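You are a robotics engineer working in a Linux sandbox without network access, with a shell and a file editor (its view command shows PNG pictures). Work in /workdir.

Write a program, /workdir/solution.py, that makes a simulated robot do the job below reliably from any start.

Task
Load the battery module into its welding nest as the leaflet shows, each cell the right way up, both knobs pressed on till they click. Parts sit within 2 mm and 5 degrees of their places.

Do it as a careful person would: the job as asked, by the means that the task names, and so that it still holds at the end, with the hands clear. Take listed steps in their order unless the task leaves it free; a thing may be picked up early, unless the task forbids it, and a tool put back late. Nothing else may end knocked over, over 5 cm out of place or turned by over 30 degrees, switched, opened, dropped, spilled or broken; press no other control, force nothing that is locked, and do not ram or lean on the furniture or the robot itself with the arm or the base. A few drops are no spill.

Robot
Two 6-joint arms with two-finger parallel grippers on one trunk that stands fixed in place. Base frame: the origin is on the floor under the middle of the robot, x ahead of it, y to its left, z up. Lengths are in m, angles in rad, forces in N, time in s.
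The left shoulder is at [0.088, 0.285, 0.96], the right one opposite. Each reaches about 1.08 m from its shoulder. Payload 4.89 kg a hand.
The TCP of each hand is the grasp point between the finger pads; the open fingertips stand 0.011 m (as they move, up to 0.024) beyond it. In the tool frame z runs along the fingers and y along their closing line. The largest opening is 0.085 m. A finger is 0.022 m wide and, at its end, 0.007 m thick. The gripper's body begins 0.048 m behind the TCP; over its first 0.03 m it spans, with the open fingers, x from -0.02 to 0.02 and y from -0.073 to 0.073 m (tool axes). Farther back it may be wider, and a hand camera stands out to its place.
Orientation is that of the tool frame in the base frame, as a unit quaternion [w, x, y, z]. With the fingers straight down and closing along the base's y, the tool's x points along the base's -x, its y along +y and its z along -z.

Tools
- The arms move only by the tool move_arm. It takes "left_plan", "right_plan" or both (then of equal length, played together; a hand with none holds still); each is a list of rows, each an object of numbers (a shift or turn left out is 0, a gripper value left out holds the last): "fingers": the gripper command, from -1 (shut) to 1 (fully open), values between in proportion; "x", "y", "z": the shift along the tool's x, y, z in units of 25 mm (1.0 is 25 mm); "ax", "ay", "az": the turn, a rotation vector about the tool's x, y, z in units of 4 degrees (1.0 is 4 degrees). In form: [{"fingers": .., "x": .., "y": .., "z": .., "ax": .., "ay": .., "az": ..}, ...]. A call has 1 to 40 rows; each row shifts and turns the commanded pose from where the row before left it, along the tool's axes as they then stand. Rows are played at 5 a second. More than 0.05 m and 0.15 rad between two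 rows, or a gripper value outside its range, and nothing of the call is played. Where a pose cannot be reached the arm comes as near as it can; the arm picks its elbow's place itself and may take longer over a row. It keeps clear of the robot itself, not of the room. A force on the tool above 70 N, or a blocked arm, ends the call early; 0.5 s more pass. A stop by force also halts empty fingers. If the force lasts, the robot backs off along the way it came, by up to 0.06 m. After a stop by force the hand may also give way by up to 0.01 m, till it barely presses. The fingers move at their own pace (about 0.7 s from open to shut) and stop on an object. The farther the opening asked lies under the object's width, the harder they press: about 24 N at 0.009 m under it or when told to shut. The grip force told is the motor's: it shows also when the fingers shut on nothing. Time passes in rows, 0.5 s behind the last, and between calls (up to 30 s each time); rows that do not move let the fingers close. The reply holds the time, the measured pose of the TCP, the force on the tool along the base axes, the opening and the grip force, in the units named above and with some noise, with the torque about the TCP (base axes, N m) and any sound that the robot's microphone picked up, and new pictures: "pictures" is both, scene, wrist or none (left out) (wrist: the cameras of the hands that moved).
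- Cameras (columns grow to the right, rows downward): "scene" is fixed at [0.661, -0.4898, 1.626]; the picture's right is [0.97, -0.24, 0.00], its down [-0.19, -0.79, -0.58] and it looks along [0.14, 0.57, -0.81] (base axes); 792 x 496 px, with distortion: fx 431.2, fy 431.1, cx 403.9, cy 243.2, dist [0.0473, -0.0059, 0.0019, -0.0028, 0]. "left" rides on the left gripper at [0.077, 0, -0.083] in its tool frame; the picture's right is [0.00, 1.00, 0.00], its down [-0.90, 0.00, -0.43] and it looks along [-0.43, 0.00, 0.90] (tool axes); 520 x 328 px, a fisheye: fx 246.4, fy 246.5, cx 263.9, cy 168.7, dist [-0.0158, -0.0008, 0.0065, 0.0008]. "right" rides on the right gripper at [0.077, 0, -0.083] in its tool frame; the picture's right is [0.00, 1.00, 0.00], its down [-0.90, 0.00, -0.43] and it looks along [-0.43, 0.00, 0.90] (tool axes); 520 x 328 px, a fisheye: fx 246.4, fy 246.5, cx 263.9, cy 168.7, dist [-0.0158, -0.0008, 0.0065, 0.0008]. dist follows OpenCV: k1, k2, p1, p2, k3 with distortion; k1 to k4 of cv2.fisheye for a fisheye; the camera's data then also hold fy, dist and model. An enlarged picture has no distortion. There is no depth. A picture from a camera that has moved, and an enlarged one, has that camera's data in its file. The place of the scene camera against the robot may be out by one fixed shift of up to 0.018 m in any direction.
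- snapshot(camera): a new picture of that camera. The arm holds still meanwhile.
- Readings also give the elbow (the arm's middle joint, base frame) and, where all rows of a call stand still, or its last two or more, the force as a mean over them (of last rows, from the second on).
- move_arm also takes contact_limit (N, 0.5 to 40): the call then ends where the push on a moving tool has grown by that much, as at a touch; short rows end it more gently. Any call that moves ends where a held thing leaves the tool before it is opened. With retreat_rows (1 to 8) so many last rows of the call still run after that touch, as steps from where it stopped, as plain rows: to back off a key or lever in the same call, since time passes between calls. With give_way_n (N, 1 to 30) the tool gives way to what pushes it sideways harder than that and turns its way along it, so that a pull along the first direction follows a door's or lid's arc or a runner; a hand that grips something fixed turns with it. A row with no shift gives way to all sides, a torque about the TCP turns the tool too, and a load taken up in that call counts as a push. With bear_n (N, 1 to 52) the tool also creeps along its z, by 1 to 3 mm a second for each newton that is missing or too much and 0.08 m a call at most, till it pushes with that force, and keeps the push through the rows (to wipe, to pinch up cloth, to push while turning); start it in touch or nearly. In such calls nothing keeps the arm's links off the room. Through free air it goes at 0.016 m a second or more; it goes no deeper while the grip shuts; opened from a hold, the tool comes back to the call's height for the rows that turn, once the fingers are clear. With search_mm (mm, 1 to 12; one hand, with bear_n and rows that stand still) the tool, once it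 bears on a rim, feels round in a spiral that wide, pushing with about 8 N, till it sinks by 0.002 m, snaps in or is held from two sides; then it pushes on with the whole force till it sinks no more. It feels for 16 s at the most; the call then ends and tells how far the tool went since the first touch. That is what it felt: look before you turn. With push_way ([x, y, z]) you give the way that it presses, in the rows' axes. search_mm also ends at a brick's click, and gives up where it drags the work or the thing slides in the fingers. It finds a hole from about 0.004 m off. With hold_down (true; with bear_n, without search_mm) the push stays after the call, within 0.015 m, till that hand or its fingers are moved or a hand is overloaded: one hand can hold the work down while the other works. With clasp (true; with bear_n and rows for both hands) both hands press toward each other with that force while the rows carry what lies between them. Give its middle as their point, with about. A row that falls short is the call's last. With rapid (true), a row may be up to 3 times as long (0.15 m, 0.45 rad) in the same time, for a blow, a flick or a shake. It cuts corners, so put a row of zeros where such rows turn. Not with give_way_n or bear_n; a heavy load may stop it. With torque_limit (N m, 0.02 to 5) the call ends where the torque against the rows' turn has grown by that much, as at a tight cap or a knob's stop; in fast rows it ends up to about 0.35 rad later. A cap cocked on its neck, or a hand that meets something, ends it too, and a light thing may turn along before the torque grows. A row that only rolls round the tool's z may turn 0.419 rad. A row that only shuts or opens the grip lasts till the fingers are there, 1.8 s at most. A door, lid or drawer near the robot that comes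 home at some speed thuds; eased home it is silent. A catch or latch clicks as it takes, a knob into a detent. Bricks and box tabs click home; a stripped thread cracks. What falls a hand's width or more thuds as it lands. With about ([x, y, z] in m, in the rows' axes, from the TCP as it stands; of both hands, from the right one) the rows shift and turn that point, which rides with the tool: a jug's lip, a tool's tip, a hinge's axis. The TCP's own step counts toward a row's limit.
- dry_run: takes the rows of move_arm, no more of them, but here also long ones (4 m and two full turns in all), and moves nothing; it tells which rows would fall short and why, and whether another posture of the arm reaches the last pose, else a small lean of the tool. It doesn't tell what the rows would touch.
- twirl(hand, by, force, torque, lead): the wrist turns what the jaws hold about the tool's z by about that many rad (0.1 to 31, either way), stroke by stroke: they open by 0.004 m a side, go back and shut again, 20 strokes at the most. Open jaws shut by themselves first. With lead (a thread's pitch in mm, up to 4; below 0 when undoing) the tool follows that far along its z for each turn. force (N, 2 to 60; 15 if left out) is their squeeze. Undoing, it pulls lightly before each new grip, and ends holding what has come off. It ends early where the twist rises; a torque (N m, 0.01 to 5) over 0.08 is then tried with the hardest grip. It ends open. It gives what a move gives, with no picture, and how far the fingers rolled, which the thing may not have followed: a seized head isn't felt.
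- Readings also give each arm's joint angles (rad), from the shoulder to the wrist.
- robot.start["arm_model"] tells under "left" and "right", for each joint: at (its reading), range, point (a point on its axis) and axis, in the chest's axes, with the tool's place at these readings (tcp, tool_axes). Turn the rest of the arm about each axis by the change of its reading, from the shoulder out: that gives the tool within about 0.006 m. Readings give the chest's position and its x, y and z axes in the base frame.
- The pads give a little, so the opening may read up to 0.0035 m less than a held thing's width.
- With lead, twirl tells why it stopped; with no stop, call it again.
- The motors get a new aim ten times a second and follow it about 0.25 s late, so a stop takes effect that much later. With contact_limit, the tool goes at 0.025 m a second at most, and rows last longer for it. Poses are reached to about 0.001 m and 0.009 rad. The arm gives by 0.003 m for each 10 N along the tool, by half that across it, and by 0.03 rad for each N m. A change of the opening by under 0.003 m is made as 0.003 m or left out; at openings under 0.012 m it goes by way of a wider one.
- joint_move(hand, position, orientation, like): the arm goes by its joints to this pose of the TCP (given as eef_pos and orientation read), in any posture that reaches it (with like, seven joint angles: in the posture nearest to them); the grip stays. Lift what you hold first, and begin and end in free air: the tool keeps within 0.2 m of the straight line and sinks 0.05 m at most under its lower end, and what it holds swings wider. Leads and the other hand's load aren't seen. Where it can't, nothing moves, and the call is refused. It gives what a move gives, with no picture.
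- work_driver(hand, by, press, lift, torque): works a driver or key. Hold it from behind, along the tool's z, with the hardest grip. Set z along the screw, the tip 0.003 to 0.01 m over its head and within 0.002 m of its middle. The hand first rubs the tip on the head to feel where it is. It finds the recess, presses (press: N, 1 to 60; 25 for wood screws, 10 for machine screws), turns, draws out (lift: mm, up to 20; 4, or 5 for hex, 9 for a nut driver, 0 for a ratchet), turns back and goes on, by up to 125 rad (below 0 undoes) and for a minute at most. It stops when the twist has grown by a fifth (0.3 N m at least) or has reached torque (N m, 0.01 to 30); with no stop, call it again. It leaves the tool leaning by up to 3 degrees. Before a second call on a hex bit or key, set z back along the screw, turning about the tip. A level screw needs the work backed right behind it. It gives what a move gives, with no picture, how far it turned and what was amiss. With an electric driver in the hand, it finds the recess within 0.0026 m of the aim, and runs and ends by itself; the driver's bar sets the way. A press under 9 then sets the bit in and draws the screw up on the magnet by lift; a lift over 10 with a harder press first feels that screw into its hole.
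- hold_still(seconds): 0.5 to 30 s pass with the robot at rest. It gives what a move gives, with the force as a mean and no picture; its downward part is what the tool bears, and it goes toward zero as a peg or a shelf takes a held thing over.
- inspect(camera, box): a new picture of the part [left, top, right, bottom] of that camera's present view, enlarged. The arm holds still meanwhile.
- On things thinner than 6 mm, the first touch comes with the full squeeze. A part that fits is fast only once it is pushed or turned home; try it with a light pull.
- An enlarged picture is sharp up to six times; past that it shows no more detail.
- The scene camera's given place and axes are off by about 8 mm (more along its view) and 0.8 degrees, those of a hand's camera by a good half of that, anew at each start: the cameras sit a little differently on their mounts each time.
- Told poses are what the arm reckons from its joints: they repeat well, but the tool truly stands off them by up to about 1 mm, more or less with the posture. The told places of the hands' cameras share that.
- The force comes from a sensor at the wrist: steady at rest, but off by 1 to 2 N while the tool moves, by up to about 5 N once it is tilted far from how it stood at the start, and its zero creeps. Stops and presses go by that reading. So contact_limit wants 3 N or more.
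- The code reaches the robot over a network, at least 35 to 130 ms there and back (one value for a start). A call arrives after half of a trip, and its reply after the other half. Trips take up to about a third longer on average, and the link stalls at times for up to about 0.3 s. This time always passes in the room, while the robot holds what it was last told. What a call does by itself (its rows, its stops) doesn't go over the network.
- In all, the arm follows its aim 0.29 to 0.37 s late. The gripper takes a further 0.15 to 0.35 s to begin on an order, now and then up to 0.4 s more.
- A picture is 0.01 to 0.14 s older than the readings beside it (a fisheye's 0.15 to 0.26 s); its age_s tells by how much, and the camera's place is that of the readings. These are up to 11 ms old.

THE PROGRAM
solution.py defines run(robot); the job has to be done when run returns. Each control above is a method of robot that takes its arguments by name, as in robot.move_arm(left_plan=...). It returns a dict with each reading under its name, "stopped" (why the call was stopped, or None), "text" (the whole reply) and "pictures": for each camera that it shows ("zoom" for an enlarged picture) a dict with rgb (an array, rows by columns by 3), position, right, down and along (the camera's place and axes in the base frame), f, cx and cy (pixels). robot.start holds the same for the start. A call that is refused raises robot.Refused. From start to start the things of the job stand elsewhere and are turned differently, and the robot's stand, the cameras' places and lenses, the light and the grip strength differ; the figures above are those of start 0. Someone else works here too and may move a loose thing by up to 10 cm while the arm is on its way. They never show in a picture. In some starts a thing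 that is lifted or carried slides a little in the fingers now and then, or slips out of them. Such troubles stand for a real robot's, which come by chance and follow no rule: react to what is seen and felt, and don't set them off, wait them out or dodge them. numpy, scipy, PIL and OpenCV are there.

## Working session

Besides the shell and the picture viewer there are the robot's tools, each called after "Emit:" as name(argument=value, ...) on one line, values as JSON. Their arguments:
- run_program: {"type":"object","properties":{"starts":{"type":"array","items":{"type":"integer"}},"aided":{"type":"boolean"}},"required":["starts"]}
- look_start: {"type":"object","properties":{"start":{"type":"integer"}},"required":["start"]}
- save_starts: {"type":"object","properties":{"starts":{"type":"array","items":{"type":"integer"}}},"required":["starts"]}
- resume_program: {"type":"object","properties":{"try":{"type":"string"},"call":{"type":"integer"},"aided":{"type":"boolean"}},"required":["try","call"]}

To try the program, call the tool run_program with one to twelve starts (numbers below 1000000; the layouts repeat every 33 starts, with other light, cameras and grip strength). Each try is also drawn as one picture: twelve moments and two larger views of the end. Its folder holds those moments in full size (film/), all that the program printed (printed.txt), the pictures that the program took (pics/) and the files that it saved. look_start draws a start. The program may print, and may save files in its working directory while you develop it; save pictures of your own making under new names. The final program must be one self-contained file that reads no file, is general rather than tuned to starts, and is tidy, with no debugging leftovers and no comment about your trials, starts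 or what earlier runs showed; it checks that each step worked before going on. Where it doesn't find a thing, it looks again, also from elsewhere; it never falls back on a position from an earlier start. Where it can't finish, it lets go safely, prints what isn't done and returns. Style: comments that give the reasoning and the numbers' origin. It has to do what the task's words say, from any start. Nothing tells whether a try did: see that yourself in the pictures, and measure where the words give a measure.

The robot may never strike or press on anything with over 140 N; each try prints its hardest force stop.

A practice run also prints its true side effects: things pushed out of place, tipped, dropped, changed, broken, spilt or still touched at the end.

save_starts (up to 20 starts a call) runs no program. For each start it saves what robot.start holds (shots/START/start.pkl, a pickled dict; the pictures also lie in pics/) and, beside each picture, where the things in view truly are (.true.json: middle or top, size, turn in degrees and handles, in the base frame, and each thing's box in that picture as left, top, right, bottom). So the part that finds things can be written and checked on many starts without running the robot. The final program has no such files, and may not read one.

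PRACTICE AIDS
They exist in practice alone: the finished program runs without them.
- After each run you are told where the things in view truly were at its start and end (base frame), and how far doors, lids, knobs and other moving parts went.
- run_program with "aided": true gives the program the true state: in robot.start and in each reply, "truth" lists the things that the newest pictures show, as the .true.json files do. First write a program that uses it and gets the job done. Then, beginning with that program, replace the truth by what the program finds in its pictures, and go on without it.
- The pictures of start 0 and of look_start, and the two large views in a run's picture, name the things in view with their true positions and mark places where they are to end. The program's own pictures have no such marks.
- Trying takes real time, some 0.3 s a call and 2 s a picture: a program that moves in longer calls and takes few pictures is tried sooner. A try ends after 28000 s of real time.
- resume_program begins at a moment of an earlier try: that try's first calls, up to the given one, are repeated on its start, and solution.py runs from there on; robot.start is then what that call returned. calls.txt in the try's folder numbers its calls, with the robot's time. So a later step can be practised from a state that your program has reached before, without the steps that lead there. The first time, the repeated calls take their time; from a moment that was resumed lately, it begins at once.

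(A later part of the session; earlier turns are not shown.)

```bash
cd /workdir && cat dev/a_geom.py dev/b_shape.py dev/c_parts.py
```

```text
import functools
import itertools

import cv2
import numpy as np
from scipy.spatial.transform import Rotation

MM = 0.001
DEG = np.pi / 180
EX, EY, EZ = np.eye(3)


# ----------------------------------------------------------------------------------------------
# Poses are 4 x 4 matrices.
# ----------------------------------------------------------------------------------------------

def pose(p=(0, 0, 0), rotation=None):
    T = np.eye(4)
    T[:3, 3] = p
    if rotation is not None:
        T[:3, :3] = rotation
    return T


def turn(vector):
    return Rotation.from_rotvec(np.array(vector, float)).as_matrix()


def turn_vector(rotation):
    return Rotation.from_matrix(rotation).as_rotvec()


def shift(x=0.0, y=0.0, z=0.0):
    return pose((x, y, z))


def spin(axis, angle):
    return pose(rotation=turn(np.asarray(axis) * angle))


def inv(T):
    return pose(-T[:3, :3].T @ T[:3, 3], T[:3, :3].T)


def apply(T, points):
    return np.asarray(points, float) @ T[:3, :3].T + T[:3, 3]


def nudge(T, step):
    """T after a small step (shift, turn) in its own axes."""
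    return T @ pose(step[:3], turn(step[3:]))


def offset(A, B):
    """The step that nudges A onto B."""
    D = inv(A) @ B
    return np.r_[D[:3, 3], turn_vector(D[:3, :3])]


def unit(v):
    v = np.asarray(v, float)
    return v / np.maximum(np.linalg.norm(v, axis=-1, keepdims=True), 1e-12)


def wrap(angle):
    return (angle + np.pi) % (2 * np.pi) - np.pi


def yaw_of(T):
    return np.arctan2(T[1, 0], T[0, 0])


def tilt_of(T):
    return np.arccos(np.clip(T[2, 2], -1, 1))


def flat(x, y, z, yaw=0.0):
    return pose((x, y, z), turn(EZ * yaw))


def raised(T, height):
    return shift(z=height) @ T


def apart(A, B):
    return np.linalg.norm(A[:3, 3] - B[:3, 3])


def pointing_down(heading, pitch=0.0):
    """Tool orientation whose x (the camera's side) has this heading; pitch lifts the camera's side."""
    return spin(EZ, heading) @ spin(EX, np.pi) @ spin(EY, pitch)


class Kinematics:
    """Closed-form model of one arm (three parallel joints between a vertical one and a wrist)."""

    def __init__(self, model, chest):
        points, axes = np.array(model["point"]), np.array(model["axis"])
        self.side = np.sign(axes[0, 2])
        self.foot = np.asarray(chest) + np.r_[points[0, :2], points[1, 2]]
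        across = axes[1]
        in_plane = lambda v: np.linalg.norm(v - (v @ across) * across)
        self.upper = in_plane(points[3] - points[1])
        self.fore = in_plane(points[4] - points[3])
        self.wrist = abs((points[6] - points[5]) @ axes[5])
        self.hand = abs((np.array(model["tcp"]) - points[5]) @ axes[6])
        self.aside = (points[5] - points[0]) @ across
        self.limits = np.delete(np.array(model["range"]), 2, axis=0) + [0.1, -0.1]
        self.limits[2, 0] = 0.42   # a nearly straight elbow tracks badly; this costs 2 cm of reach
        self.limits[4] = 0.3, np.pi - 0.3   # stay off the wrist's singular postures

    def plane(self, q0):
        a = self.side * q0
        return np.array([np.cos(a), np.sin(a), 0]), np.array([-np.sin(a), np.cos(a), 0])

    def links(self, q):
        """Elbow, the wrist's three joints, and the tool's pose."""
        u, v = self.plane(q[0])
        elbow = self.foot + self.upper * (np.sin(q[1]) * u + np.cos(q[1]) * EZ)
        first = elbow + self.fore * (np.sin(q[1] + q[2]) * u + np.cos(q[1] + q[2]) * EZ)
        dip = q[1] + q[2] - q[3]
        e = np.cos(dip) * u - np.sin(dip) * EZ
        second = first + self.aside * v
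        third = second + self.wrist * e
        z = -(np.cos(dip) * EZ + np.sin(dip) * u) * np.sin(q[4]) + self.side * np.cos(q[4]) * v
        x = -e * np.cos(q[5]) - self.side * np.sin(q[5]) * np.cross(z, e)
        return elbow, first, second, third, pose(third + self.hand * z, np.c_[x, np.cross(z, x), z])

    def forward(self, q):
        return self.links(q)[-1]

    def joints(self, T, slack=0.0):
        """Elbow-up joint angles for a tool pose, or None where it is out of reach."""
        x, z = T[:3, 0], T[:3, 2]
        w = T[:3, 3] - self.hand * z - self.foot
        r = np.hypot(w[0], w[1])
        if r < 0.25:
            return None
        q0 = self.side * (np.arctan2(w[1], w[0]) - np.arcsin(self.aside / r))
        u, v = self.plane(q0)
        q4 = np.arccos(np.clip(self.side * z @ v, -1, 1))
        dip = np.arctan2(-z @ u, -z[2])
        e = np.cos(dip) * u - np.sin(dip) * EZ
        a, b = (w - self.wrist * e) @ u, (w - self.wrist * e)[2]
        c = (a * a + b * b - self.upper ** 2 - self.fore ** 2) / (2 * self.upper * self.fore)
        if abs(c) > 1:
            return None
        q2 = np.arccos(c)
        q1 = np.arctan2(a, b) - np.arctan2(self.fore * np.sin(q2), self.upper + self.fore * c)
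        q5 = self.side * np.arctan2(np.cross(-e, x) @ z, -e @ x)
        q = np.array([q0, q1, q2, q1 + q2 - dip, q4, q5])
        if np.any(q < self.limits[:, 0] - slack) or np.any(q > self.limits[:, 1] + slack):
            return None
        return q


# ----------------------------------------------------------------------------------------------
# Shapes: solids for clearance and occlusion, edges for finding a thing's pose in a picture.
# ----------------------------------------------------------------------------------------------

# How a thing stands out from a grey background, as weights on white-balanced red, green, blue.
PLAIN = (0, 0, 0)   # no rule: any change of colour counts
DARK = (-0.33, -0.34, -0.33)
LIGHT = (0.33, 0.34, 0.33)
GREEN = (-0.7, 1.4, -0.7)
WARM = (0.9, 0, -0.9)
RED = (1.0, -0.5, -0.5)
BLUE = (-1.2, 0.4, 0.8)


class Solid:
    """A box or an upright cylinder: half sizes about the origin of its pose."""

    def __init__(self, T, half, round_=False):
        self.T, self.half, self.round = T, np.asarray(half, float), round_
        self.radius = np.linalg.norm(self.half)

    def at(self, T):
        return Solid(T @ self.T, self.half, self.round)

    def grown(self, by):
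        return Solid(self.T, self.half + by, self.round)

    def local(self, points):
        return (points - self.T[:3, 3]) @ self.T[:3, :3]

    def distance(self, points):
        p = self.local(points)
        d = np.abs(p) - self.half
        if self.round:
            d = np.c_[np.hypot(p[:, 0], p[:, 1]) - self.half[0], d[:, 2]]
        return np.linalg.norm(np.maximum(d, 0), axis=1) + np.minimum(d.max(axis=1), 0)

    def hides(self, eye, points):
        """Which of the sight lines from the eye to the points pass through this solid."""
        o = self.local(eye)
        d = self.local(points) - o
        d[np.abs(d) < 1e-9] = 1e-9
        a, b = (-self.half - o) / d, (self.half - o) / d
        enter, leave = np.minimum(a, b).max(axis=1), np.maximum(a, b).min(axis=1)
        if self.round:
            dd = (d[:, :2] ** 2).sum(axis=1)
            middle = -(d[:, :2] @ o[:2]) / dd
            square = middle ** 2 - (o[:2] @ o[:2] - self.half[0] ** 2) / dd
            root = np.sqrt(np.maximum(square, 0))
            enter, leave = np.maximum(enter, middle - root), np.minimum(leave, middle + root)
        return np.maximum(enter, 0) < np.minimum(leave, 1) - 1e-9

    def skin(self, spacing):
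        """Points on the surface."""
        grid = [np.linspace(-h, h, max(2, int(np.ceil(2 * h / spacing)) + 1)) for h in self.half]
        if self.round:
            a = np.linspace(0, 2 * np.pi, max(8, int(2 * np.pi * self.half[0] / spacing)), endpoint=False)
            p = [(self.half[0] * np.cos(b), self.half[0] * np.sin(b), z) for b in a for z in grid[2]]
            p += [(0, 0, -self.half[2]), (0, 0, self.half[2])]
        else:
            p = np.array(list(itertools.product(*grid)))
            p = p[(np.abs(p) > self.half - 1e-9).any(axis=1)]
        return apply(self.T, p)


def block(x, y, z):
    """A box from its ranges in mm."""
    ranges = np.sort(np.array([x, y, z], float)) * MM
    return Solid(pose(ranges.mean(axis=1)), np.diff(ranges)[:, 0] / 2)


def drum(x, y, radius, z):
    """An upright cylinder from its middle, radius and range of height in mm."""
    return Solid(shift(x * MM, y * MM, np.mean(z) * MM), np.array([radius, radius, (z[1] - z[0]) / 2]) * MM, True)


def rectangle(x, y, corner=0.0, spacing=3.0):
    """Points (mm) and outward normals along a rectangle's sides, sparing its corners."""
    points, normals = [], []
    for axis, (along, ends) in enumerate(((y, x), (x, y))):
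        n = max(2, round((along[1] - along[0] - 2 * corner) / spacing))
        for s in along[0] + corner + (np.arange(n) + 0.5) / n * (along[1] - along[0] - 2 * corner):
            for end, sign in zip(ends, (-1, 1)):
                points.append((end, s) if axis == 0 else (s, end))
                normals.append((sign, 0) if axis == 0 else (0, sign))
    return np.array(points, float), np.array(normals, float)


def line(a, b, n, normal):
    return np.linspace(a, b, n), np.tile(np.array(normal, float), (n, 1))


def circle(x, y, radius, n=20):
    a = (np.arange(n) + 0.5) * 2 * np.pi / n
    normals = np.c_[np.cos(a), np.sin(a)]
    return normals * radius + (x, y), normals


class Shape:
    """What is known of one kind of thing. All sizes are given in mm, in the thing's own axes."""

    def __init__(self, name):
        self.name, self.solids, self.rods = name, [], []
        self.edges = np.zeros((0, 16))
        self.turns = [np.eye(4)]   # the turns that change nothing about it
        self.pitch = 0.0   # of its row of holes, if it has one
        self.twin = None   # a turn that leaves the outline as it is, though not the faint edges within

    def edge(self, outline, z, colour, face=1, hole=False, paint=False, crease=True, faint=False):
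        """An edge between an upright wall and the top (face 1) or bottom (face -1), or a painted line."""
        points, normals = outline
        n = len(points)
        wall = np.c_[normals, np.zeros(n)] * (-1 if hole else 1)
        kind = 3 if faint else 2 if paint else int(crease)
        rows = np.c_[points * MM, np.full(n, z * MM), np.cross(EZ, wall), wall,
                     np.tile(np.r_[EZ * face, colour, kind], (n, 1))]
        self.edges = np.vstack([self.edges, rows])

    def slab(self, outline, z, colour, crease=True):
        self.edge(outline, z[1], colour, crease=crease)
        self.edge(outline, z[0], colour, face=-1, crease=crease)

    def rod(self, x, y, radius, z, colour):
        """The two flanks of an upright cylinder, which depend on where it is seen from."""
        self.rods.append((np.array([x, y]) * MM, radius * MM, np.array(z) * MM, colour))

    def include(self, other, height):
        """Takes in another shape that sits this much higher."""
        edges = other.edges.copy()
        edges[:, 2] += height
        self.edges = np.vstack([self.edges, edges])
        self.solids += other.at(shift(z=height))
        self.rods += [(middle, radius, z + height, colour) for middle, radius, z, colour in other.rods]

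    def at(self, T):
        return [solid.at(T) for solid in self.solids]

    def middle(self, T):
        return apply(T, self.solids[0].T[:3, 3])

    def skin(self, T, spacing=8 * MM):
        return np.vstack([solid.skin(spacing) for solid in self.at(T)])

    def seen_from(self, eye):
        """Points, tangents, outward normals and colours of the edges that face the eye."""
        point, tangent, wall, face, colour = (self.edges[:, i:i + 3] for i in range(0, 15, 3))
        kind = self.edges[:, 15]
        view = unit(eye - point)
        a, b = (wall * view).sum(axis=1), (face * view).sum(axis=1)
        outline = np.where(kind == 2, b > 0.1, (a > 0) != (b > 0)) & (kind != 3)
        crease = (kind == 1) & (a > 0.12) & (b > 0.12) | (kind == 3) & (b > 0.12)
        colour = np.where(outline[:, None], colour, 0)
        rows = [np.c_[point, tangent, wall, colour, crease][outline | crease]]
        for middle, radius, z, tint in self.rods:
            d = eye[:2] - middle
            if np.linalg.norm(d) < 1.3 * radius:
                continue
            heights = np.linspace(z[0], z[1], max(2, round((z[1] - z[0]) / (2.5 * MM))))
            for sign in (-1, 1):
                angle = np.arctan2(d[1], d[0]) + sign * np.arccos(radius / np.linalg.norm(d))
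                out = np.array([np.cos(angle), np.sin(angle), 0])
                rows.append([np.r_[middle + radius * out[:2], h, EZ, out, tint, 0] for h in heights])
        rows = np.vstack(rows)
        return rows[:, 0:3], rows[:, 3:6], rows[:, 6:9], rows[:, 9:12], rows[:, 12] > 0


# ----------------------------------------------------------------------------------------------
# The things of the job. Sizes (mm) were measured in calibrated close-up pictures. A part's origin
# is the middle of its underside; x runs along the module toward its right end, as the leaflet
# draws it with the marks in front, and z is up as the part is to be built in.
# ----------------------------------------------------------------------------------------------

TABLE = 0.74   # height of the table top
COLUMNS = (-52, -26, 0, 26, 52)
POCKETS = [(x, y) for x in COLUMNS for y in (13, -13)]
POSTS = (-80, 80)
OUTLINE = rectangle((-92, 92), (-28, 28), corner=6)   # shared by the four long parts
EITHER_WAY, ANY_WAY = ([spin(EZ, a * DEG) for a in range(0, 360, step)] for step in (180, 15))
NEST_THICKNESS, POST_HEIGHT = 15 * MM, 107 * MM


def make_nest():
    s = Shape("nest")   # its origin is on top of the base plate
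    s.solids = [block((-110, 110), (-48, 48), (-15, 0))]
    for x in COLUMNS:
        s.edge(rectangle((x - 10, x + 10), (-46, -32), 1, 2.2), 0, PLAIN, paint=True)
    for x in POSTS:
        s.solids.append(drum(x, 0, 5, (0, 106)))
        s.rod(x, 0, 5, (12, 103), PLAIN)
        s.edge(circle(x, 0, 5, 16), 104.5, PLAIN, crease=False)
        for y in (-38, 38):
            s.edge(circle(x * 1.25, y, 4.6, 10), 0.3, PLAIN, paint=True)
    return s


def make_leaflet():
    s = Shape("leaflet")   # an A3 board; its origin is the middle of its lower edge, and z points out of the print
    s.solids = [block((-210, 210), (0, 297), (-3, 0))]
    s.edge(rectangle((20.8, 179.2), (10.8, 80.6), 2, 5), 0, DARK, paint=True)   # the drawing "from above"
    for x in 100 + 0.72 * np.array(COLUMNS):
        s.edge(rectangle((x - 7.4, x + 7.4), (11, 22.7), 1, 2.5), 0, PLAIN, paint=True)
    s.edge(line((-200, 0), (200, 0), 50, (0, -1)), 0, LIGHT, paint=True)
    return s


def make_tray():
    s = Shape("cell tray")
    s.solids = [block((-128, 128), (-50, 50), (0, 18))]
    s.edge(rectangle((-128, 128), (-50, 50), 5, 5), 18, LIGHT, crease=False)
    for x in (-120, 120):
        s.edge(circle(x, 0, 4.6, 10), 18, PLAIN, paint=True)
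    return s


def make_rails():
    s = Shape("rails")
    for y in (-45, 45):
        s.solids.append(block((-150, 150), (y - 6, y + 6), (0, 10)))
        s.edge(rectangle((-150, 150), (y - 6, y + 6), 1, 5), 10, LIGHT, crease=False)
    return s


def make_plate():
    s = Shape("insulating plate")
    s.solids = [block((-92, 92), (-28, 28), (0, 4))]
    s.turns = EITHER_WAY
    s.slab(OUTLINE, (0, 4), GREEN, crease=False)
    for x in POSTS:
        s.edge(circle(x, 0, 5.25, 20), 4, GREEN, hole=True, crease=False)
    return s


def make_lower_frame():
    s = Shape("lower cell frame")
    s.solids = [block((-92, 92), (-28, 28), (0, 19))]
    s.turns = EITHER_WAY
    s.slab(OUTLINE, (0, 20), DARK)
    for x, y in POCKETS:
        s.edge(circle(x, y, 10.75, 14), 18.6, LIGHT, hole=True, paint=True)   # below the pocket's chamfer
    for x in POSTS:
        s.solids.append(drum(x, 0, 9.5, (0, 58)))
        s.rod(x, 0, 9.5, (36, 56), DARK)
        s.edge(circle(x, 0, 9.5), 58, DARK)
        s.edge(circle(x, 0, 5.45, 14), 58, LIGHT, hole=True, paint=True)
    return s


def make_upper_frame():
    s = Shape("upper cell frame")
    s.solids = [block((-92, 92), (-28, 28), (0, 12))]
    s.slab(OUTLINE, (0, 12), WARM)
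    s.edge(rectangle((-66, 66), (-28, 28), 1), 16, WARM, crease=False)
    for x, y in POCKETS:
        s.edge(circle(x, y, 10.8, 16), 12, WARM, hole=True, crease=False)
    for x in POSTS:
        s.edge(circle(x, 0, 5.2, 14), 12, WARM, hole=True)
    # Walls 4 mm high part the top into two wide bays for the bridges and a narrow one at the right end.
    s.solids += [block((-66, 66), (25 * side, 28 * side), (11, 16)) for side in (-1, 1)]
    s.solids += [block((x - 1, x + 1), (-28, 28), (11, 16)) for x in (-65, -13, 39, 65)]
    for x, side in itertools.product((-13, 39), (-1, 1)):
        s.edge(line((x + 0.9 * side, -24), (x + 0.9 * side, 24), 16, (side, 0)), 16, PLAIN, faint=True)
    s.twin = spin(EZ, np.pi)
    return s


def make_mask():
    s = Shape("welding mask")   # a 5 mm plate on ten nozzles
    s.solids = [block((-92, 92), (-28, 28), (15, 20)), block((-59, 59), (-20, 20), (0, 15))]
    s.turns = EITHER_WAY
    s.slab(rectangle((-92, 92), (-28, 28), 6, 5), (15, 20), PLAIN)
    for x, y in POCKETS:
        s.edge(circle(x, y, 4, 12), 20, LIGHT, hole=True, paint=True)
    for x in POSTS:
        s.edge(circle(x, 0, 5.3, 14), 20, PLAIN, hole=True, paint=True)
    return s


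def make_bridge():
    s = Shape("bridge bus bar")
    s.solids = [block((-24, 24), (-24, 24), (0, 1.4)), block((-3.5, 3.5), (-24, 24), (0, 12))]
    s.turns = EITHER_WAY
    s.slab(rectangle((-24.1, 24.1), (-24.1, 24.1), 1, 2), (0, 1.4), PLAIN, crease=False)
    s.edge(rectangle((-3.5, 3.5), (-24, 24), 0.5, 2), 11.8, PLAIN, faint=True)
    s.twin = spin(EZ, np.pi / 2)
    return s


def make_terminal():
    s = Shape("terminal bus bar")
    s.solids = [block((-11, 11), (-24, 24), (0, 1.4)), block((9.8, 11.2), (-14, 14), (0, 13))]
    s.slab(rectangle((-11.2, 11.2), (-24.1, 24.1), 1, 2), (0, 1.4), PLAIN, crease=False)
    s.edge(rectangle((9.9, 11.2), (-14, 14), 0.2, 2), 12.8, PLAIN, faint=True)
    s.twin = spin(EZ, np.pi)
    return s


def make_cell():
    s = Shape("battery cell")   # z points to the red end
    s.solids = [drum(0, 0, 10.5, (0, 70))]
    s.turns = ANY_WAY
    s.rod(0, 0, 10.5, (1, 57), BLUE)
    s.rod(0, 0, 10.5, (61, 69), RED)
    s.edge(circle(0, 0, 10.5, 48), 69.4, RED, crease=False)
    s.edge(circle(0, 0, 4.55, 20), 70, RED, hole=True, paint=True)
    s.edge(circle(0, 0, 10.5, 48), 0.3, BLUE, face=-1, crease=False)
    s.edge(circle(0, 0, 9, 32), 0, BLUE, face=-1, hole=True, paint=True)
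    return s


def make_knob():
    s = Shape("knob")   # its bore opens downward
    s.solids = [drum(0, 0, 11, (0, 20)), drum(0, 0, 8.5, (20, 22.5))]
    s.turns = ANY_WAY
    s.rod(0, 0, 10.9, (1, 19), DARK)
    s.edge(circle(0, 0, 10.9, 48), 0.3, DARK, face=-1, crease=False)
    s.edge(circle(0, 0, 10.9, 48), 19.9, DARK, crease=False)
    return s


NEST, LEAFLET, TRAY, RAILS = make_nest(), make_leaflet(), make_tray(), make_rails()
PLATE, LOWER, UPPER, MASK = make_plate(), make_lower_frame(), make_upper_frame(), make_mask()
BRIDGE, TERMINAL, CELL, KNOB = make_bridge(), make_terminal(), make_cell(), make_knob()
LONG_PARTS = (PLATE, LOWER, UPPER, MASK)
LOWER.pitch = UPPER.pitch = MASK.pitch = 26 * MM


def lying(shape):
    """The pose of a round thing on its side, with its middle over the origin and its top toward x."""
    body = shape.solids[0]
    return shift(z=body.half[0]) @ spin(EY, np.pi / 2) @ inv(body.T)


def upside_down(shape):
    return shift(z=shape.skin(np.eye(4), 1)[:, 2].max()) @ spin(EX, np.pi)


class Place:
    """Where a part belongs, in the nest's axes. It meets its guide (post, pocket, bay) entry above its seat."""

    def __init__(self, name, shape, x, y, z, entry, gaps=(0,), turned=np.eye(4)):
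        self.name, self.shape, self.T = name, shape, shift(x * MM, y * MM, z * MM) @ turned
        self.entry = entry * MM
        self.gaps = np.array(gaps) * MM   # where the fingers have no room, it is let go that high in its guide
        self.thing = None   # the thing that sits there


def places(plus):
    """The leaflet's steps in order; plus tells which columns the nest marks with +."""
    cells = [Place(f"cell {i + 1} of the {row} row", CELL, x, y, 4, 20, (0, 14), np.eye(4) if plus[i] else upside_down(CELL))
             for row, y in (("back", 13), ("front", -13)) for i, x in enumerate(COLUMNS)]
    return [Place("insulating plate", PLATE, 0, 0, 0, 107, (0, 2, 3.5)),
            Place("lower cell frame", LOWER, 0, 0, 4, 103), *cells,
            Place("upper cell frame", UPPER, 0, 0, 62, 45),
            Place("terminal bus bar", TERMINAL, 52, 0, 74, 4),
            Place("left bridge bus bar", BRIDGE, -39, 0, 74, 4),
            Place("middle bridge bus bar", BRIDGE, 13, 0, 74, 4),
            Place("welding mask", MASK, 0, 0, 75.4, 16.6),
            Place("left knob", KNOB, -80, 0, 95.4, 11.6),
            Place("right knob", KNOB, 80, 0, 95.4, 11.6)]


# The gripper, in the tool's axes.

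def fingertip(opening):
    """How far the fingertips stand beyond the TCP: they ride on 57 mm links (found by touching the table)."""
    return np.sqrt((57 * MM) ** 2 - (opening / 2 - 5.5 * MM) ** 2) - 32.7 * MM


def strut(a, b, width, thickness):
    """A link from a to b (y, z in mm), this wide along x."""
    a, b = np.r_[0, a] * MM, np.r_[0, b] * MM
    z = unit(b - a)
    return Solid(pose((a + b) / 2, np.c_[EX, np.cross(z, EX), z]),
                 (width / 2 * MM, thickness / 2 * MM, np.linalg.norm(b - a) / 2 + 6 * MM))


def finger_solids(opening):
    y, tip = opening / 2 / MM, fingertip(opening) / MM
    solids = []
    for side in (-1, 1):
        pad = (side * y, side * (y + 7))
        solids += [block((-11, 11), pad, (tip - 38, tip - 3)), block((-8, 8), pad, (tip - 3, tip)),
                   block((-7.5, 7.5), (side * (y + 7), side * (y + 13)), (tip - 42, tip - 5))]
    return solids


def linkage_solids(opening):
    y, tip = opening / 2 / MM, fingertip(opening) / MM
    solids = []
    for side in (-1, 1):
        solids += [strut((side * (y + 7), tip - 48), (side * (y + 25), tip - 53), 28, 20),
                   strut((side * (y + 7), tip - 48), (side * 13, -81), 39, 13),
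                   strut((side * (y + 25), tip - 53), (side * (58 + y / 6), -82), 28, 16)]
    return solids


PALM = [block((-20, 20), (-42, 42), (-90, -48))]
HOUSINGS = [drum(0, 0, 43, (-200, -86)), block((-56, -25), (-20, 20), (-132, -88)),   # base, and the box on its back
            block((58, 104), (-18, 18), (-118, -76)), block((30, 90), (-12, 12), (-150, -100))]   # camera, bracket
PADS_AXES = pose(rotation=np.c_[EZ, EX, EY])


def make_pads(opening):
    """Edges of the two pads, in axes whose z is the closing line: far side, tip, and the rubber's front seam."""
    s = Shape("pads")
    y, tip = opening / 2 / MM, fingertip(opening) / MM
    for side in (-1, 1):
        s.edge(line((tip - 35, -11), (tip - 7, -11), 24, (0, -1)), side * y, DARK, face=-side, crease=False)
        s.edge(line((tip, -5), (tip, 4), 16, (1, 0)), side * y, DARK, face=-side, crease=False)
        s.edge(line((tip - 35, 11), (tip - 7, 11), 24, (0, 1)), side * (y + 1.5), DARK, face=-side, paint=True)
    return s
```

```bash
cd /workdir && cat dev/d_vision.py dev/e_finding.py
```

```text
# ----------------------------------------------------------------------------------------------
# Pictures, and fitting a shape's edges to them.
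# ----------------------------------------------------------------------------------------------

def ramp(value, low, high):
    return np.clip((value - low) / (high - low), 0, 1)


class Picture:
    """An enlarged picture (it has no distortion), white-balanced so that the table reads about 1."""

    def __init__(self, data, tool, mount, screens=(), white=None):
        self.tool, self.mount, self.screens = tool, mount, list(screens)
        self.focal, self.centre = float(data["f"]), np.array([data["cx"], data["cy"]], float)
        rgb = np.asarray(data["rgb"], np.float32)
        self.size = np.array(rgb.shape[1::-1])
        if white is None:
            # The table is the largest pale area in a wide view; its median colour serves as white.
            some = rgb[::4, ::4].reshape(-1, 3)
            pale = some[some.min(axis=1) > 0.62 * some.max(axis=1)]
            pale = pale if len(pale) > 200 else some
            bright = pale.sum(axis=1)
            white = np.median(pale[bright > 0.62 * np.percentile(bright, 92)], axis=0)
        self.white = white
        self.image = cv2.GaussianBlur(rgb / np.maximum(white, 1), (0, 0), 0.9)

    @property
    def T(self):
        return self.tool @ self.mount

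    @property
    def eye(self):
        return self.T[:3, 3]

    def project(self, X):
        """Pixels of points given in the camera's axes."""
        return X[..., :2] / np.maximum(X[..., 2:], 1e-3) * self.focal + self.centre

    def pixels(self, points):
        return self.project(apply(inv(self.T), points))

    def sample(self, pixels):
        grid = np.asarray(pixels, np.float32)
        return cv2.remap(self.image, grid[..., 0], grid[..., 1], cv2.INTER_LINEAR, borderMode=cv2.BORDER_REPLICATE)

    def colours(self, points):
        return self.sample(self.pixels(points)[None])[0]

    def visible(self, points, solids=()):
        u = self.pixels(points)
        seen = (u > 3).all(axis=1) & (u < self.size - 4).all(axis=1)
        if seen.any():
            eye, middle = self.eye, points.mean(axis=0)
            solids = self.screens + list(solids)
            spread = np.linalg.norm(points - middle, axis=1).max()
            centres = np.reshape([solid.T[:3, 3] for solid in solids], (-1, 3))
            for solid, aside in zip(solids, np.linalg.norm(np.cross(centres - eye, unit(middle - eye)), axis=1)):
                if aside < solid.radius + spread:
                    seen &= ~solid.hides(eye, points)
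        return seen

    def free(self, solids, level):
        """Mask of the pixels that see down to this height past the hand and the given solids."""
        mask = np.ones(self.image.shape[:2], np.uint8)
        for solid in self.screens + list(solids):
            points = solid.skin(0.01)
            X = apply(inv(self.T), points[points[:, 2] > level - 2 * MM])
            X = X[X[:, 2] > 0.01]
            if len(X) > 2:
                cv2.fillConvexPoly(mask, cv2.convexHull(self.project(X).astype(np.int32)), 0)
        return mask.astype(np.float32)


class Matches:
    """For each visible edge point of a shape, the nearest fitting edge in one picture."""

    def __init__(self, picture, shape, T, reach, screens=(), creases=True):
        self.picture = picture
        point, tangent, outward, colour, crease = shape.seen_from(apply(inv(T), picture.eye))
        own = [solid.grown(-0.45 * MM) for solid in shape.at(T)]
        keep = picture.visible(apply(T, point), own + list(screens)) & (creases | ~crease)
        self.point, tangent, outward, colour = point[keep], tangent[keep], outward[keep], colour[keep]
        self.crease, self.count, self.share = crease[keep], int(keep.sum()), keep.mean()
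        if not self.count:
            return
        C = inv(picture.T) @ T
        X = apply(C, self.point)
        u = picture.project(X)
        along = unit(picture.project(apply(C, self.point + 1e-4 * tangent)) - u)
        self.normal = np.c_[along[:, 1], -along[:, 0]]
        out = picture.project(apply(C, self.point + 1e-4 * outward)) - u
        self.normal *= np.where((self.normal * out).sum(axis=1) < 0, -1, 1)[:, None]
        self.pixel = X[:, 2] / picture.focal

        span = np.maximum(reach / self.pixel, 2.0)
        steps = np.arange(-np.ceil(span.max()) - 2, np.ceil(span.max()) + 3)
        line = u[:, None] + steps[None, :, None] * self.normal[:, None]
        profile = sum(picture.sample(line + side * along[:, None]) for side in (-1.5, 0, 1.5)) / 3
        change, steps = profile[:, :-2] - profile[:, 2:], steps[1:-1]
        strength = np.where(colour.any(axis=1)[:, None], (change * colour[:, None]).sum(axis=2),
                            np.linalg.norm(change, axis=2) * 0.58)
        # A change is judged against the brightness there, so that edges on black parts count too.
        floor = 0.008 + 0.028 * profile[:, 1:-1].mean(axis=2)
        peak = np.zeros(strength.shape, bool)
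        peak[:, 1:-1] = (strength[:, 1:-1] >= strength[:, :-2]) & (strength[:, 1:-1] > strength[:, 2:])
        peak &= (strength > floor) & (np.abs(steps) <= span[:, None])
        merit = np.where(peak, strength * np.exp(-(steps / span[:, None]) ** 2), 0)
        i, best = np.arange(self.count), np.clip(merit.argmax(axis=1), 1, len(steps) - 2)
        a, b, c = strength[i, best - 1], strength[i, best], strength[i, best + 1]
        where = steps[best] + np.clip(0.5 * (a - c) / np.minimum(a - 2 * b + c, -1e-9), -1, 1)
        self.found = merit.max(axis=1) > 0
        self.quality = self.found * np.clip(b / (3 * floor[i, best]), 0, 1)
        self.target = u + where[:, None] * self.normal

    def miss(self, T):
        """How far each edge lies from its match, as a length at the thing's distance."""
        u = self.picture.project(apply(inv(self.picture.T) @ T, self.point))
        return ((u - self.target) * self.normal).sum(axis=1) * self.pixel

    def slopes(self, T):
        """Change of the misses with a nudge of the thing, and with a nudge of the camera."""
        C, picture = inv(self.picture.T) @ T, self.picture
        X = apply(C, self.point)
        u = picture.project(X)
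        g = np.stack([((picture.project(X + 1e-5 * e) - u) * self.normal).sum(axis=1) for e in np.eye(3)], axis=1)
        g *= self.pixel[:, None] / 1e-5
        own = g @ C[:3, :3]
        return np.c_[own, np.cross(self.point, own)], -np.c_[g, np.cross(X, g)]

    def weights(self, miss, reach):
        # Neighbouring points err alike, so each counts as if it were good to 0.5 mm or a pixel.
        return self.quality / (1 + (miss / (0.3 * reach)) ** 2) ** 2 / (0.5 * MM + self.pixel) ** 2


def doubt(place, height, tilt, yaw, up=EZ):
    """How far a pose may be off (mm, mm, degrees, degrees), in the order of a nudge; up is in the thing's axes."""
    share = np.square(up)
    return np.r_[(place + (height - place) * share) * MM, (tilt + (yaw - tilt) * share) * DEG]


class Fit:
    """The pose that lays a shape's edges on those in the pictures, sought from a guess."""

    REACHES = np.array([12, 8, 5.5, 4, 2.8, 2, 1.4, 1, 0.7, 0.7]) * MM

    def __init__(self, shape, guess, pictures, spread, reach=4 * MM, screens=(), start=None):
        self.shape, self.T = shape, guess if start is None else start
        self.score, self.count, self.merit, self.error = 0.0, 0, 0.0, np.full(6, np.inf)
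        prior = np.diag(1 / spread ** 2)
        for r in self.REACHES[self.REACHES <= reach * 1.01]:
            sets = [Matches(p, shape, self.T, r, screens, r < 3 * MM) for p in pictures]
            sets = [m for m in sets if m.count]
            if not sets:
                return
            for _ in range(3):
                H, g = prior.copy(), prior @ offset(guess, self.T)
                for m in sets:
                    miss, J = m.miss(self.T), m.slopes(self.T)[0]
                    w = m.weights(miss, r)
                    H += J.T @ (J * w[:, None])
                    g += J.T @ (w * miss)
                self.T = nudge(self.T, -np.linalg.solve(H, g))
        # The score is the share of the visible outline that has a matching edge right on it.
        hits = np.concatenate([(m.found & (np.abs(m.miss(self.T)) < 0.3 * MM + 0.5 * m.pixel))[~m.crease] for m in sets])
        self.sets, self.count = sets, len(hits)
        self.score = hits.mean() if self.count else 0.0
        self.merit = self.score * np.sqrt(max(m.share for m in sets))   # a thing that is mostly hidden proves less
        self.error = np.sqrt(np.diag(np.linalg.inv(H)))


def search(shape, guess, pictures, spread, reach, screens=(), tries=12):
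    """The best fit from the guess and, unless that is convincing, from starts scattered about it."""
    middle = pose(shape.solids[0].T[:3, 3])
    steps = np.random.default_rng(0).uniform(-1.4, 1.4, (tries, 6)) * spread
    best = Fit(shape, guess, pictures, spread, reach, screens)
    for step in steps:
        if best.score > 0.8 or not best.count:
            break
        fit = Fit(shape, guess, pictures, spread, reach, screens, nudge(guess @ middle, step) @ inv(middle))
        best = max(best, fit, key=lambda f: f.merit)
    # A row of like holes also fits, though less well, one hole along.
    shifted = [best.T @ shift(x) for x in (shape.pitch, -shape.pitch) if x and best.score < 0.8]
    return max([best] + [Fit(shape, T, pictures, spread, reach, screens) for T in shifted], key=lambda f: f.merit)


def adjust_mount(mount, nominal, sightings):
    """The camera's mount that best explains several sightings (shape, pose, spread, pictures) together."""
    poses = [T for _, T, _, _ in sightings]
    for reach in np.repeat(Fit.REACHES[4:], 2):
        # A hand's camera sits within about 0.45 degrees of its nominal aim.
        H = np.diag(1 / np.concatenate([doubt(10, 10, 0.45, 0.45)] + [spread for _, _, spread, _ in sightings]) ** 2)
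        g = H @ np.concatenate([offset(nominal, mount)] + [offset(s[1], T) for s, T in zip(sightings, poses)])
        for i, ((shape, _, _, pictures), T) in enumerate(zip(sightings, poses)):
            for picture in pictures:
                picture.mount = mount
                m = Matches(picture, shape, T, reach)
                if m.count:
                    miss, J = m.miss(T), np.zeros((m.count, len(g)))
                    J[:, 6 * i + 6:6 * i + 12], J[:, :6] = m.slopes(T)
                    w = m.weights(miss, reach)
                    H += J.T @ (J * w[:, None])
                    g += J.T @ (w * miss)
        steps = -np.linalg.solve(H, g).reshape(-1, 6)
        mount, poses = nudge(mount, steps[0]), [nudge(T, step) for T, step in zip(poses, steps[1:])]
    return mount, poses


# ----------------------------------------------------------------------------------------------
# Finding things: a colour pattern on a chart of the table proposes places, the edges confirm them.
# ----------------------------------------------------------------------------------------------

GRID = 2 * MM
CHART_X, CHART_Y = np.arange(0.5, 1.22, GRID), np.arange(-0.74, 0.74, GRID)   # as far as the arms reach


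def tints(colours):
    """How surely (0 to 1) each colour is one of the job's. Shares of the sum don't mind shadows."""
    r, g, b = np.moveaxis(colours / (colours.sum(axis=-1, keepdims=True) + 0.1), -1, 0)
    red = ramp(r + b - 2 * g, 0.18, 0.32) * ramp(r - b, 0.1, 0.2)
    blue = ramp(b - r, 0.12, 0.24)
    return {"red": red, "blue": blue, "cell": np.maximum(red, blue), "warm": ramp(r - b, 0.1, 0.22) * (1 - red), "green": ramp(2 * g - r - b, 0.12, 0.28),
            "dark": ramp(colours.max(axis=-1), 0.58, 0.42),
            "black": ramp(colours.max(axis=-1), 0.34, 0.2)}


def evidence(picture, tint):
    if tint == "shade":   # darker than its surroundings: holes, and the shadow line at the foot of a grey thing
        grey = picture.image.max(axis=2)
        return ramp(1 - grey / (cv2.GaussianBlur(grey, (0, 0), 7) + 0.02), 0.02, 0.2)
    return tints(picture.image)[tint]


def chart(pictures, tint, level, screens=()):
    """A tint at one height over the table (rows y, columns x), and where it was seen at all."""
    x, y = np.meshgrid(np.float32(CHART_X), np.float32(CHART_Y))
    total, weight = np.zeros((2,) + x.shape, np.float32)
    plane = np.array([[GRID, 0, CHART_X[0]], [0, GRID, CHART_Y[0]], [0, 0, level], [0, 0, 1]])
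    for p in pictures:
        H = np.array([[p.focal, 0, p.centre[0]], [0, p.focal, p.centre[1]], [0, 0, 1]]) @ (inv(p.T) @ plane)[:3]
        free, shown = (cv2.warpPerspective(image, H, x.shape[::-1], flags=cv2.INTER_LINEAR | cv2.WARP_INVERSE_MAP)
                       for image in (p.free(screens, level), cv2.blur(evidence(p, tint), (3, 3))))
        slant = ((x - p.eye[0]) ** 2 + (y - p.eye[1]) ** 2) / (p.eye[2] - level) ** 2
        w = free / (0.3 + slant) ** 2   # steep views weigh most
        total += w * shown
        weight += w
    return total / (weight + 1e-3), weight > 0.1


def table_top(pictures):
    """Which of the chart is table, and where its front edge is: the floor around it is dark."""
    floor = chart(pictures, "dark", TABLE)[0]
    columns = (floor[np.abs(CHART_Y) < 0.3].mean(axis=0) > 0.45) & (CHART_X < 0.7)
    front = CHART_X[columns].max(initial=CHART_X[0]) + GRID
    rows = floor[:, (CHART_X > front) & (CHART_X < front + 0.35)].mean(axis=1) > 0.7
    return np.outer(~rows, CHART_X > front), front


def spot(x, y):
    return block(x, y, (-50, 50))


def dot(x, y, radius):
    return drum(x, y, radius, (-50, 50))


def distance(points, solids):
    return np.min([solid.distance(points) for solid in solids] + [np.ones(len(points))], axis=0)


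def overlaps(shape, T, solids):
    """Whether the upper half of a thing would lie inside other things (the foot of a cell may: in the tray)."""
    body = shape.solids[0].at(T)
    points = body.grown(-min(3 * MM, body.half.min() / 2)).skin(8 * MM)
    return (distance(points[points[:, 2] >= body.T[2, 3] - 1e-6], solids) < 0).mean() > 0.12


def confirm(shape, guess, pictures, spread, screens, tries=4):
    """The better fit of those in the two pictures that show the place best."""
    points = apply(guess, shape.edges[:, :3])
    merit = np.array([p.visible(points, screens).mean() ** 2 / np.linalg.norm(p.eye - guess[:3, 3]) for p in pictures])
    return max((search(shape, guess, [pictures[i]], spread, 5.5 * MM, screens, tries)
                for i in np.argsort(-merit)[:2] if merit[i] >= 0.3 * merit.max()), key=lambda f: f.merit)


class Pattern:
    """How a resting thing looks from above: spots of a tint at some height, with a rim that lacks the tint."""

    def __init__(self, shape, tint, level, spots, turns, rests=(np.eye(4),), spread=(4, 1, 0.3, 4), tries=4):
        self.shape, self.tint, self.level, self.spots = shape, tint, level * MM, spots
        self.turns, self.rests, self.spread, self.tries = np.asarray(turns) * DEG, rests, spread, tries
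        self.size = int(max(np.linalg.norm(s.T[:2, 3]) + np.linalg.norm(s.half[:2]) for s in spots) / GRID) + 4

    def template(self, yaw):
        x, y = np.meshgrid(*[np.arange(-self.size, self.size + 1) * GRID] * 2)
        points = apply(spin(EZ, -yaw), np.c_[x.ravel(), y.ravel(), 0 * x.ravel()])
        d = distance(points, self.spots).reshape(x.shape) / GRID
        on = np.clip(0.5 - d, 0, 1)
        rim = np.clip(3.5 - d, 0, 1) - on
        return np.float32(on / on.sum() - rim / rim.sum())

    def proposals(self, pictures, screens, area, ground):
        """Poses on a ground of this height where the pattern shows, the clearest first."""
        shown, seen = chart(pictures, self.tint, ground + self.level, screens)
        # What is wider than 80 mm both ways is the floor or other furniture, not a part.
        wide = cv2.morphologyEx(np.maximum(shown, ~seen), cv2.MORPH_OPEN, np.ones((41, 41), np.uint8))
        shown = np.maximum(shown - wide, 0) * area
        scores = np.array([cv2.filter2D(shown, -1, self.template(a), borderType=cv2.BORDER_CONSTANT) for a in self.turns])
        best, which = scores.max(axis=0), scores.argmax(axis=0)
        while best.max() > 0.15:
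            row, column = np.unravel_index(best.argmax(), best.shape)
            yield flat(CHART_X[column], CHART_Y[row], ground, self.turns[which[row, column]])
            cv2.circle(best, (int(column), int(row)), self.size // 2 + 1, 0, -1)

    def find(self, pictures, known, wanted, area, ground=TABLE):
        """The best fits, up to so many, that overlap neither each other nor the known solids."""
        found, fits = [], []
        for guess in itertools.islice(self.proposals(pictures, known, area, ground), wanted + 5):
            fits += [confirm(self.shape, guess @ rest, pictures, doubt(*self.spread, rest[2, :3]), known, self.tries)
                     for rest in self.rests]
            found, taken = [], list(known)
            for fit in sorted(fits, key=lambda f: -f.merit):
                if len(found) < wanted and fit.score > 0.55 and fit.merit > 0.4 and not overlaps(self.shape, fit.T, taken):
                    found.append(fit)
                    taken += self.shape.at(fit.T)
            if sum(f.merit > 0.72 for f in found) == wanted:
                break
        return found


HALF_TURN, FACING_ROBOT = np.arange(-180, 0, 4), np.arange(-130, -49, 2)
LONG_PART = [spot((-92, 92), (-28, 28))]
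LEANING = (7, 6, 8, 4)   # long parts lie on the table, on the 10 mm rails, or aslant on both
# Large things come first: what they cover is no longer taken for something small of the same colour.
PATTERNS = [
    Pattern(NEST, "red", 15, [spot((x - 10, x + 10), (-7, 7)) for x in COLUMNS[::2]], FACING_ROBOT,
            [shift(0, 39 * MM, NEST_THICKNESS)]),
    Pattern(LEAFLET, "red", 18, [spot((x - 7, x + 7), (-5, 5)) for x in (-37.4, 0, 37.4)], FACING_ROBOT,
            [shift(-100 * MM, -8 * MM, 3 * MM) @ spin(EX, 60.5 * DEG)], (5, 3, 2, 3)),
    Pattern(PLATE, "green", 12, LONG_PART, HALF_TURN, [shift(z=8 * MM)], LEANING, 16),
    Pattern(UPPER, "warm", 20, LONG_PART, HALF_TURN, [shift(z=8 * MM)], LEANING, 16),
    Pattern(LOWER, "dark", 24, LONG_PART, HALF_TURN, [shift(z=6 * MM)], LEANING, 30),
    Pattern(MASK, "shade", 20, [dot(x, y, 4) for x, y in POCKETS + [(x, 0) for x in POSTS]], HALF_TURN, spread=(5, 4, 3, 5)),
    Pattern(CELL, "red", 67, [dot(0, 0, 11)], [0], spread=(5, 1, 1, 1)),
    Pattern(BRIDGE, "warm", 2, [spot((-24, 24), (-24, 24))], np.arange(0, 90, 6)),
    Pattern(TERMINAL, "warm", 2, [spot((-11, 11), (-24, 24))], np.arange(0, 180, 6)),
    Pattern(KNOB, "black", 14, [dot(0, 0, 11.5)], [0], spread=(5, 1, 1, 1)),
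]
# How things may lie that have fallen, on the table or on other things.
FALLEN = [
    Pattern(CELL, "cell", 11, [spot((-35, 35), (-10.5, 10.5))], HALF_TURN, [turned @ lying(CELL) for turned in EITHER_WAY],
            (5, 6, 10, 4), 10),
    Pattern(CELL, "blue", 67, [dot(0, 0, 11)], [0], [upside_down(CELL)], (5, 2, 3, 1), 10),
]
# The tray and the rails are screwed down with the nest, so they are looked for beside it.
BESIDE_NEST = {TRAY: flat(-0.275, 0.02, -NEST_THICKNESS), RAILS: flat(0.27, -0.005, -NEST_THICKNESS, np.pi / 2)}
NUMBERS = {CELL: 10, BRIDGE: 2, KNOB: 2}   # of all else there is one
SURE = 0.12   # the least margin for which way round a thing lies; clear views give 0.2 and more


def clarity(shape, T, pictures, screens):
    """How clearly the pictures show the shape's faint edges (walls, ridge) where this pose puts them."""
    edges = shape.edges[shape.edges[:, 15] == 3]
    points, across = apply(T, edges[:, :3]), edges[:, 6:9] @ T[:3, :3].T
    contrasts = []
    for picture in pictures:
        seen = picture.visible(points, screens)
        if seen.mean() > 0.5:
            u = picture.pixels(points[seen])
            normal = unit(picture.pixels(points[seen] + 1e-4 * across[seen]) - u)
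            profile = picture.sample(u[:, None] + np.linspace(-2, 2, 5)[None, :, None] * normal[:, None])
            change = np.linalg.norm(profile.max(axis=1) - profile.min(axis=1), axis=1)
            contrasts.append(np.median(change / profile.sum(axis=2).mean(axis=1)))
    return np.mean(contrasts) if contrasts else 0.0


def overhang(shape, T, pictures, screens):
    """Whether copper shows (+) or not (-) where this pose has the terminal's tab stand out past its foot."""
    foot, tab = shape.at(T)
    points = Solid(tab.T, np.maximum(tab.half - 1.5 * MM, 0)).skin(2 * MM)
    total = 0.0
    for picture in pictures:
        beyond = picture.eye + 1.5 * (points - picture.eye)
        seen = picture.visible(points, screens) & ~foot.grown(np.array([1.2, 1.2, 0]) * MM).hides(picture.eye, beyond)
        if seen.any():
            total += (tints(picture.colours(points[seen]))["warm"] - 0.5).sum() / len(points)
    return total


def which_way(fit, pictures, screens):
    """The fit's pose or its twin, and by what margin the pictures prefer it."""
    shape, picture = fit.shape, fit.sets[0].picture
    if shape.twin is None:
        return fit.T, np.inf
    poses = [fit.T, Fit(shape, fit.T @ shape.twin, [picture], doubt(2, 0.3, 0.3, 2), 2 * MM, screens).T]
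    scores = [(overhang if shape is TERMINAL else clarity)(shape, T, pictures, screens) for T in poses]
    return poses[np.argmax(scores)], abs(scores[0] - scores[1])


class Thing:
    def __init__(self, shape, T, state):
        self.shape, self.T = shape, T
        self.state = state   # fixed, loose, held or placed
        self.safe = False   # known to be within reach when its turn comes
        self.certainty = np.inf   # how clearly it was seen which way round it lies

    @property
    def solids(self):
        return self.shape.at(self.T)

    @property
    def spread(self):
        """How far off a close look may find it. A thing that stands level on the table has its height from that."""
        level = abs(self.T[2, 2]) > np.cos((0.5 if self.shape in LONG_PARTS else 3.5) * DEG)
        return doubt(4, 0.7, 0.3, 4) if level and self.shape.skin(self.T, 1)[:, 2].min() < TABLE + 3 * MM else doubt(4, 3, 3, 3)

    def matches(self, T, place, angle):
        """Whether the outline at T is this thing's, whichever way round it lies."""
        twins = [np.eye(4)] if self.shape.twin is None else [np.eye(4), self.shape.twin]
        steps = [offset(self.T @ turned @ twin, T) for turned in self.shape.turns for twin in twins]
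        return any(np.linalg.norm(step[:3]) < place and np.linalg.norm(step[3:]) < angle for step in steps)


class Bench:
    """All that is known to be on the table."""

    def __init__(self):
        self.things, self.front = [], CHART_X[0]

    def of(self, shape, *states):
        return [t for t in self.things if t.shape is shape and (not states or t.state in states)]

    @property
    def nest(self):
        return self.of(NEST)[0].T

    @property
    def loose(self):
        return [t for t in self.things if t.state == "loose"]

    def on_nest(self, thing):
        """Whether a thing lies where the module is built."""
        return block((-100, 100), (-36, 36), (-2, 200)).at(self.nest).distance(thing.shape.skin(thing.T)).min() < 0

    def by_nest(self, thing):
        """Whether a thing is so near that the stack may be in the hand's way."""
        return NEST.solids[0].at(self.nest).distance(thing.shape.skin(thing.T)).min() < 0.14

    def solids(self, *but):
        return [solid for t in self.things if t.state != "held" and t not in but for solid in t.solids]

    def stack(self):
        """The nest with the long parts that are in it, as one shape."""
        stack = Shape("stack")
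        for t in self.of(NEST) + [t for t in self.things if t.state == "placed" and t.shape in LONG_PARTS]:
            stack.include(t.shape, (inv(self.nest) @ t.T)[2, 3])
        return stack

    def missing(self, shape):
        return NUMBERS.get(shape, 1) - len(self.of(shape))

    def take_stock(self, pictures):
        """Finds all loose things anew, and the fixtures that aren't known yet."""
        table, self.front = table_top(pictures)
        before, self.things = self.loose, [t for t in self.things if t.state != "loose"]
        for pattern in PATTERNS:
            if pattern.shape is CELL and self.of(NEST):   # the long parts that cover the rails are known by now
                self.find_beside_nest(pictures)
            self.find(pattern, pictures, table, TABLE)
        if self.of(NEST):
            on_nest = np.hypot(CHART_X - self.nest[0, 3], (CHART_Y[:, None] - self.nest[1, 3]) / 2) < 0.07
            # The table; the nest, tray and flat parts; the lower frame, the cells and the mask in the nest.
            for ground, area in ((0, table), (16, table), (39, on_nest), (89, on_nest), (110, on_nest)):
                for pattern in FALLEN:
                    self.find(pattern, pictures, area, TABLE + ground * MM)
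        for thing in self.loose:
            self.settle(thing, pictures)
            for old in before:   # of a thing that hasn't moved, it may be known already which way round it lies
                if old.certainty > thing.certainty and old.shape is thing.shape and old.matches(thing.T, 6 * MM, 6 * DEG):
                    thing.T, thing.certainty = old.T, old.certainty

    def settle(self, thing, pictures):
        """A long part with nothing under it lies flat on the table, which one view alone hardly shows."""
        level, others = flat(*thing.T[:2, 3], TABLE, yaw_of(thing.T)), self.solids(thing)
        if thing.shape in LONG_PARTS and tilt_of(thing.T) < 10 * DEG and distance(thing.shape.skin(level), others).min() > 0:
            free, flush = (confirm(thing.shape, T, pictures, spread, others, 0)
                           for T, spread in ((thing.T, thing.spread), (level, doubt(4, 0.7, 0.2, 3))))
            if flush.score > free.score - 0.12:
                thing.T = flush.T

    def find(self, pattern, pictures, area, ground):
        shape, known = pattern.shape, self.solids()
        for fit in pattern.find(pictures, known, self.missing(shape), area, ground) if self.missing(shape) else ():
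            thing = Thing(shape, fit.T, "fixed" if shape in (NEST, LEAFLET) else "loose")
            thing.T, thing.certainty = which_way(fit, pictures, known)
            self.things.append(thing)
            note("found", shape.name, where(thing.T), "score %.2f merit %.2f sure %.2f" % (fit.score, fit.merit, thing.certainty))   # DEV

    def find_beside_nest(self, pictures):
        for shape, place in BESIDE_NEST.items():
            if self.missing(shape):
                fit = confirm(shape, self.nest @ place, pictures, doubt(4, 0.5, 0.1, 1), self.solids())
                if fit.score > 0.4:
                    self.things.append(Thing(shape, fit.T, "fixed"))
                    note("found", shape.name, where(fit.T), "score %.2f merit %.2f" % (fit.score, fit.merit))   # DEV
```

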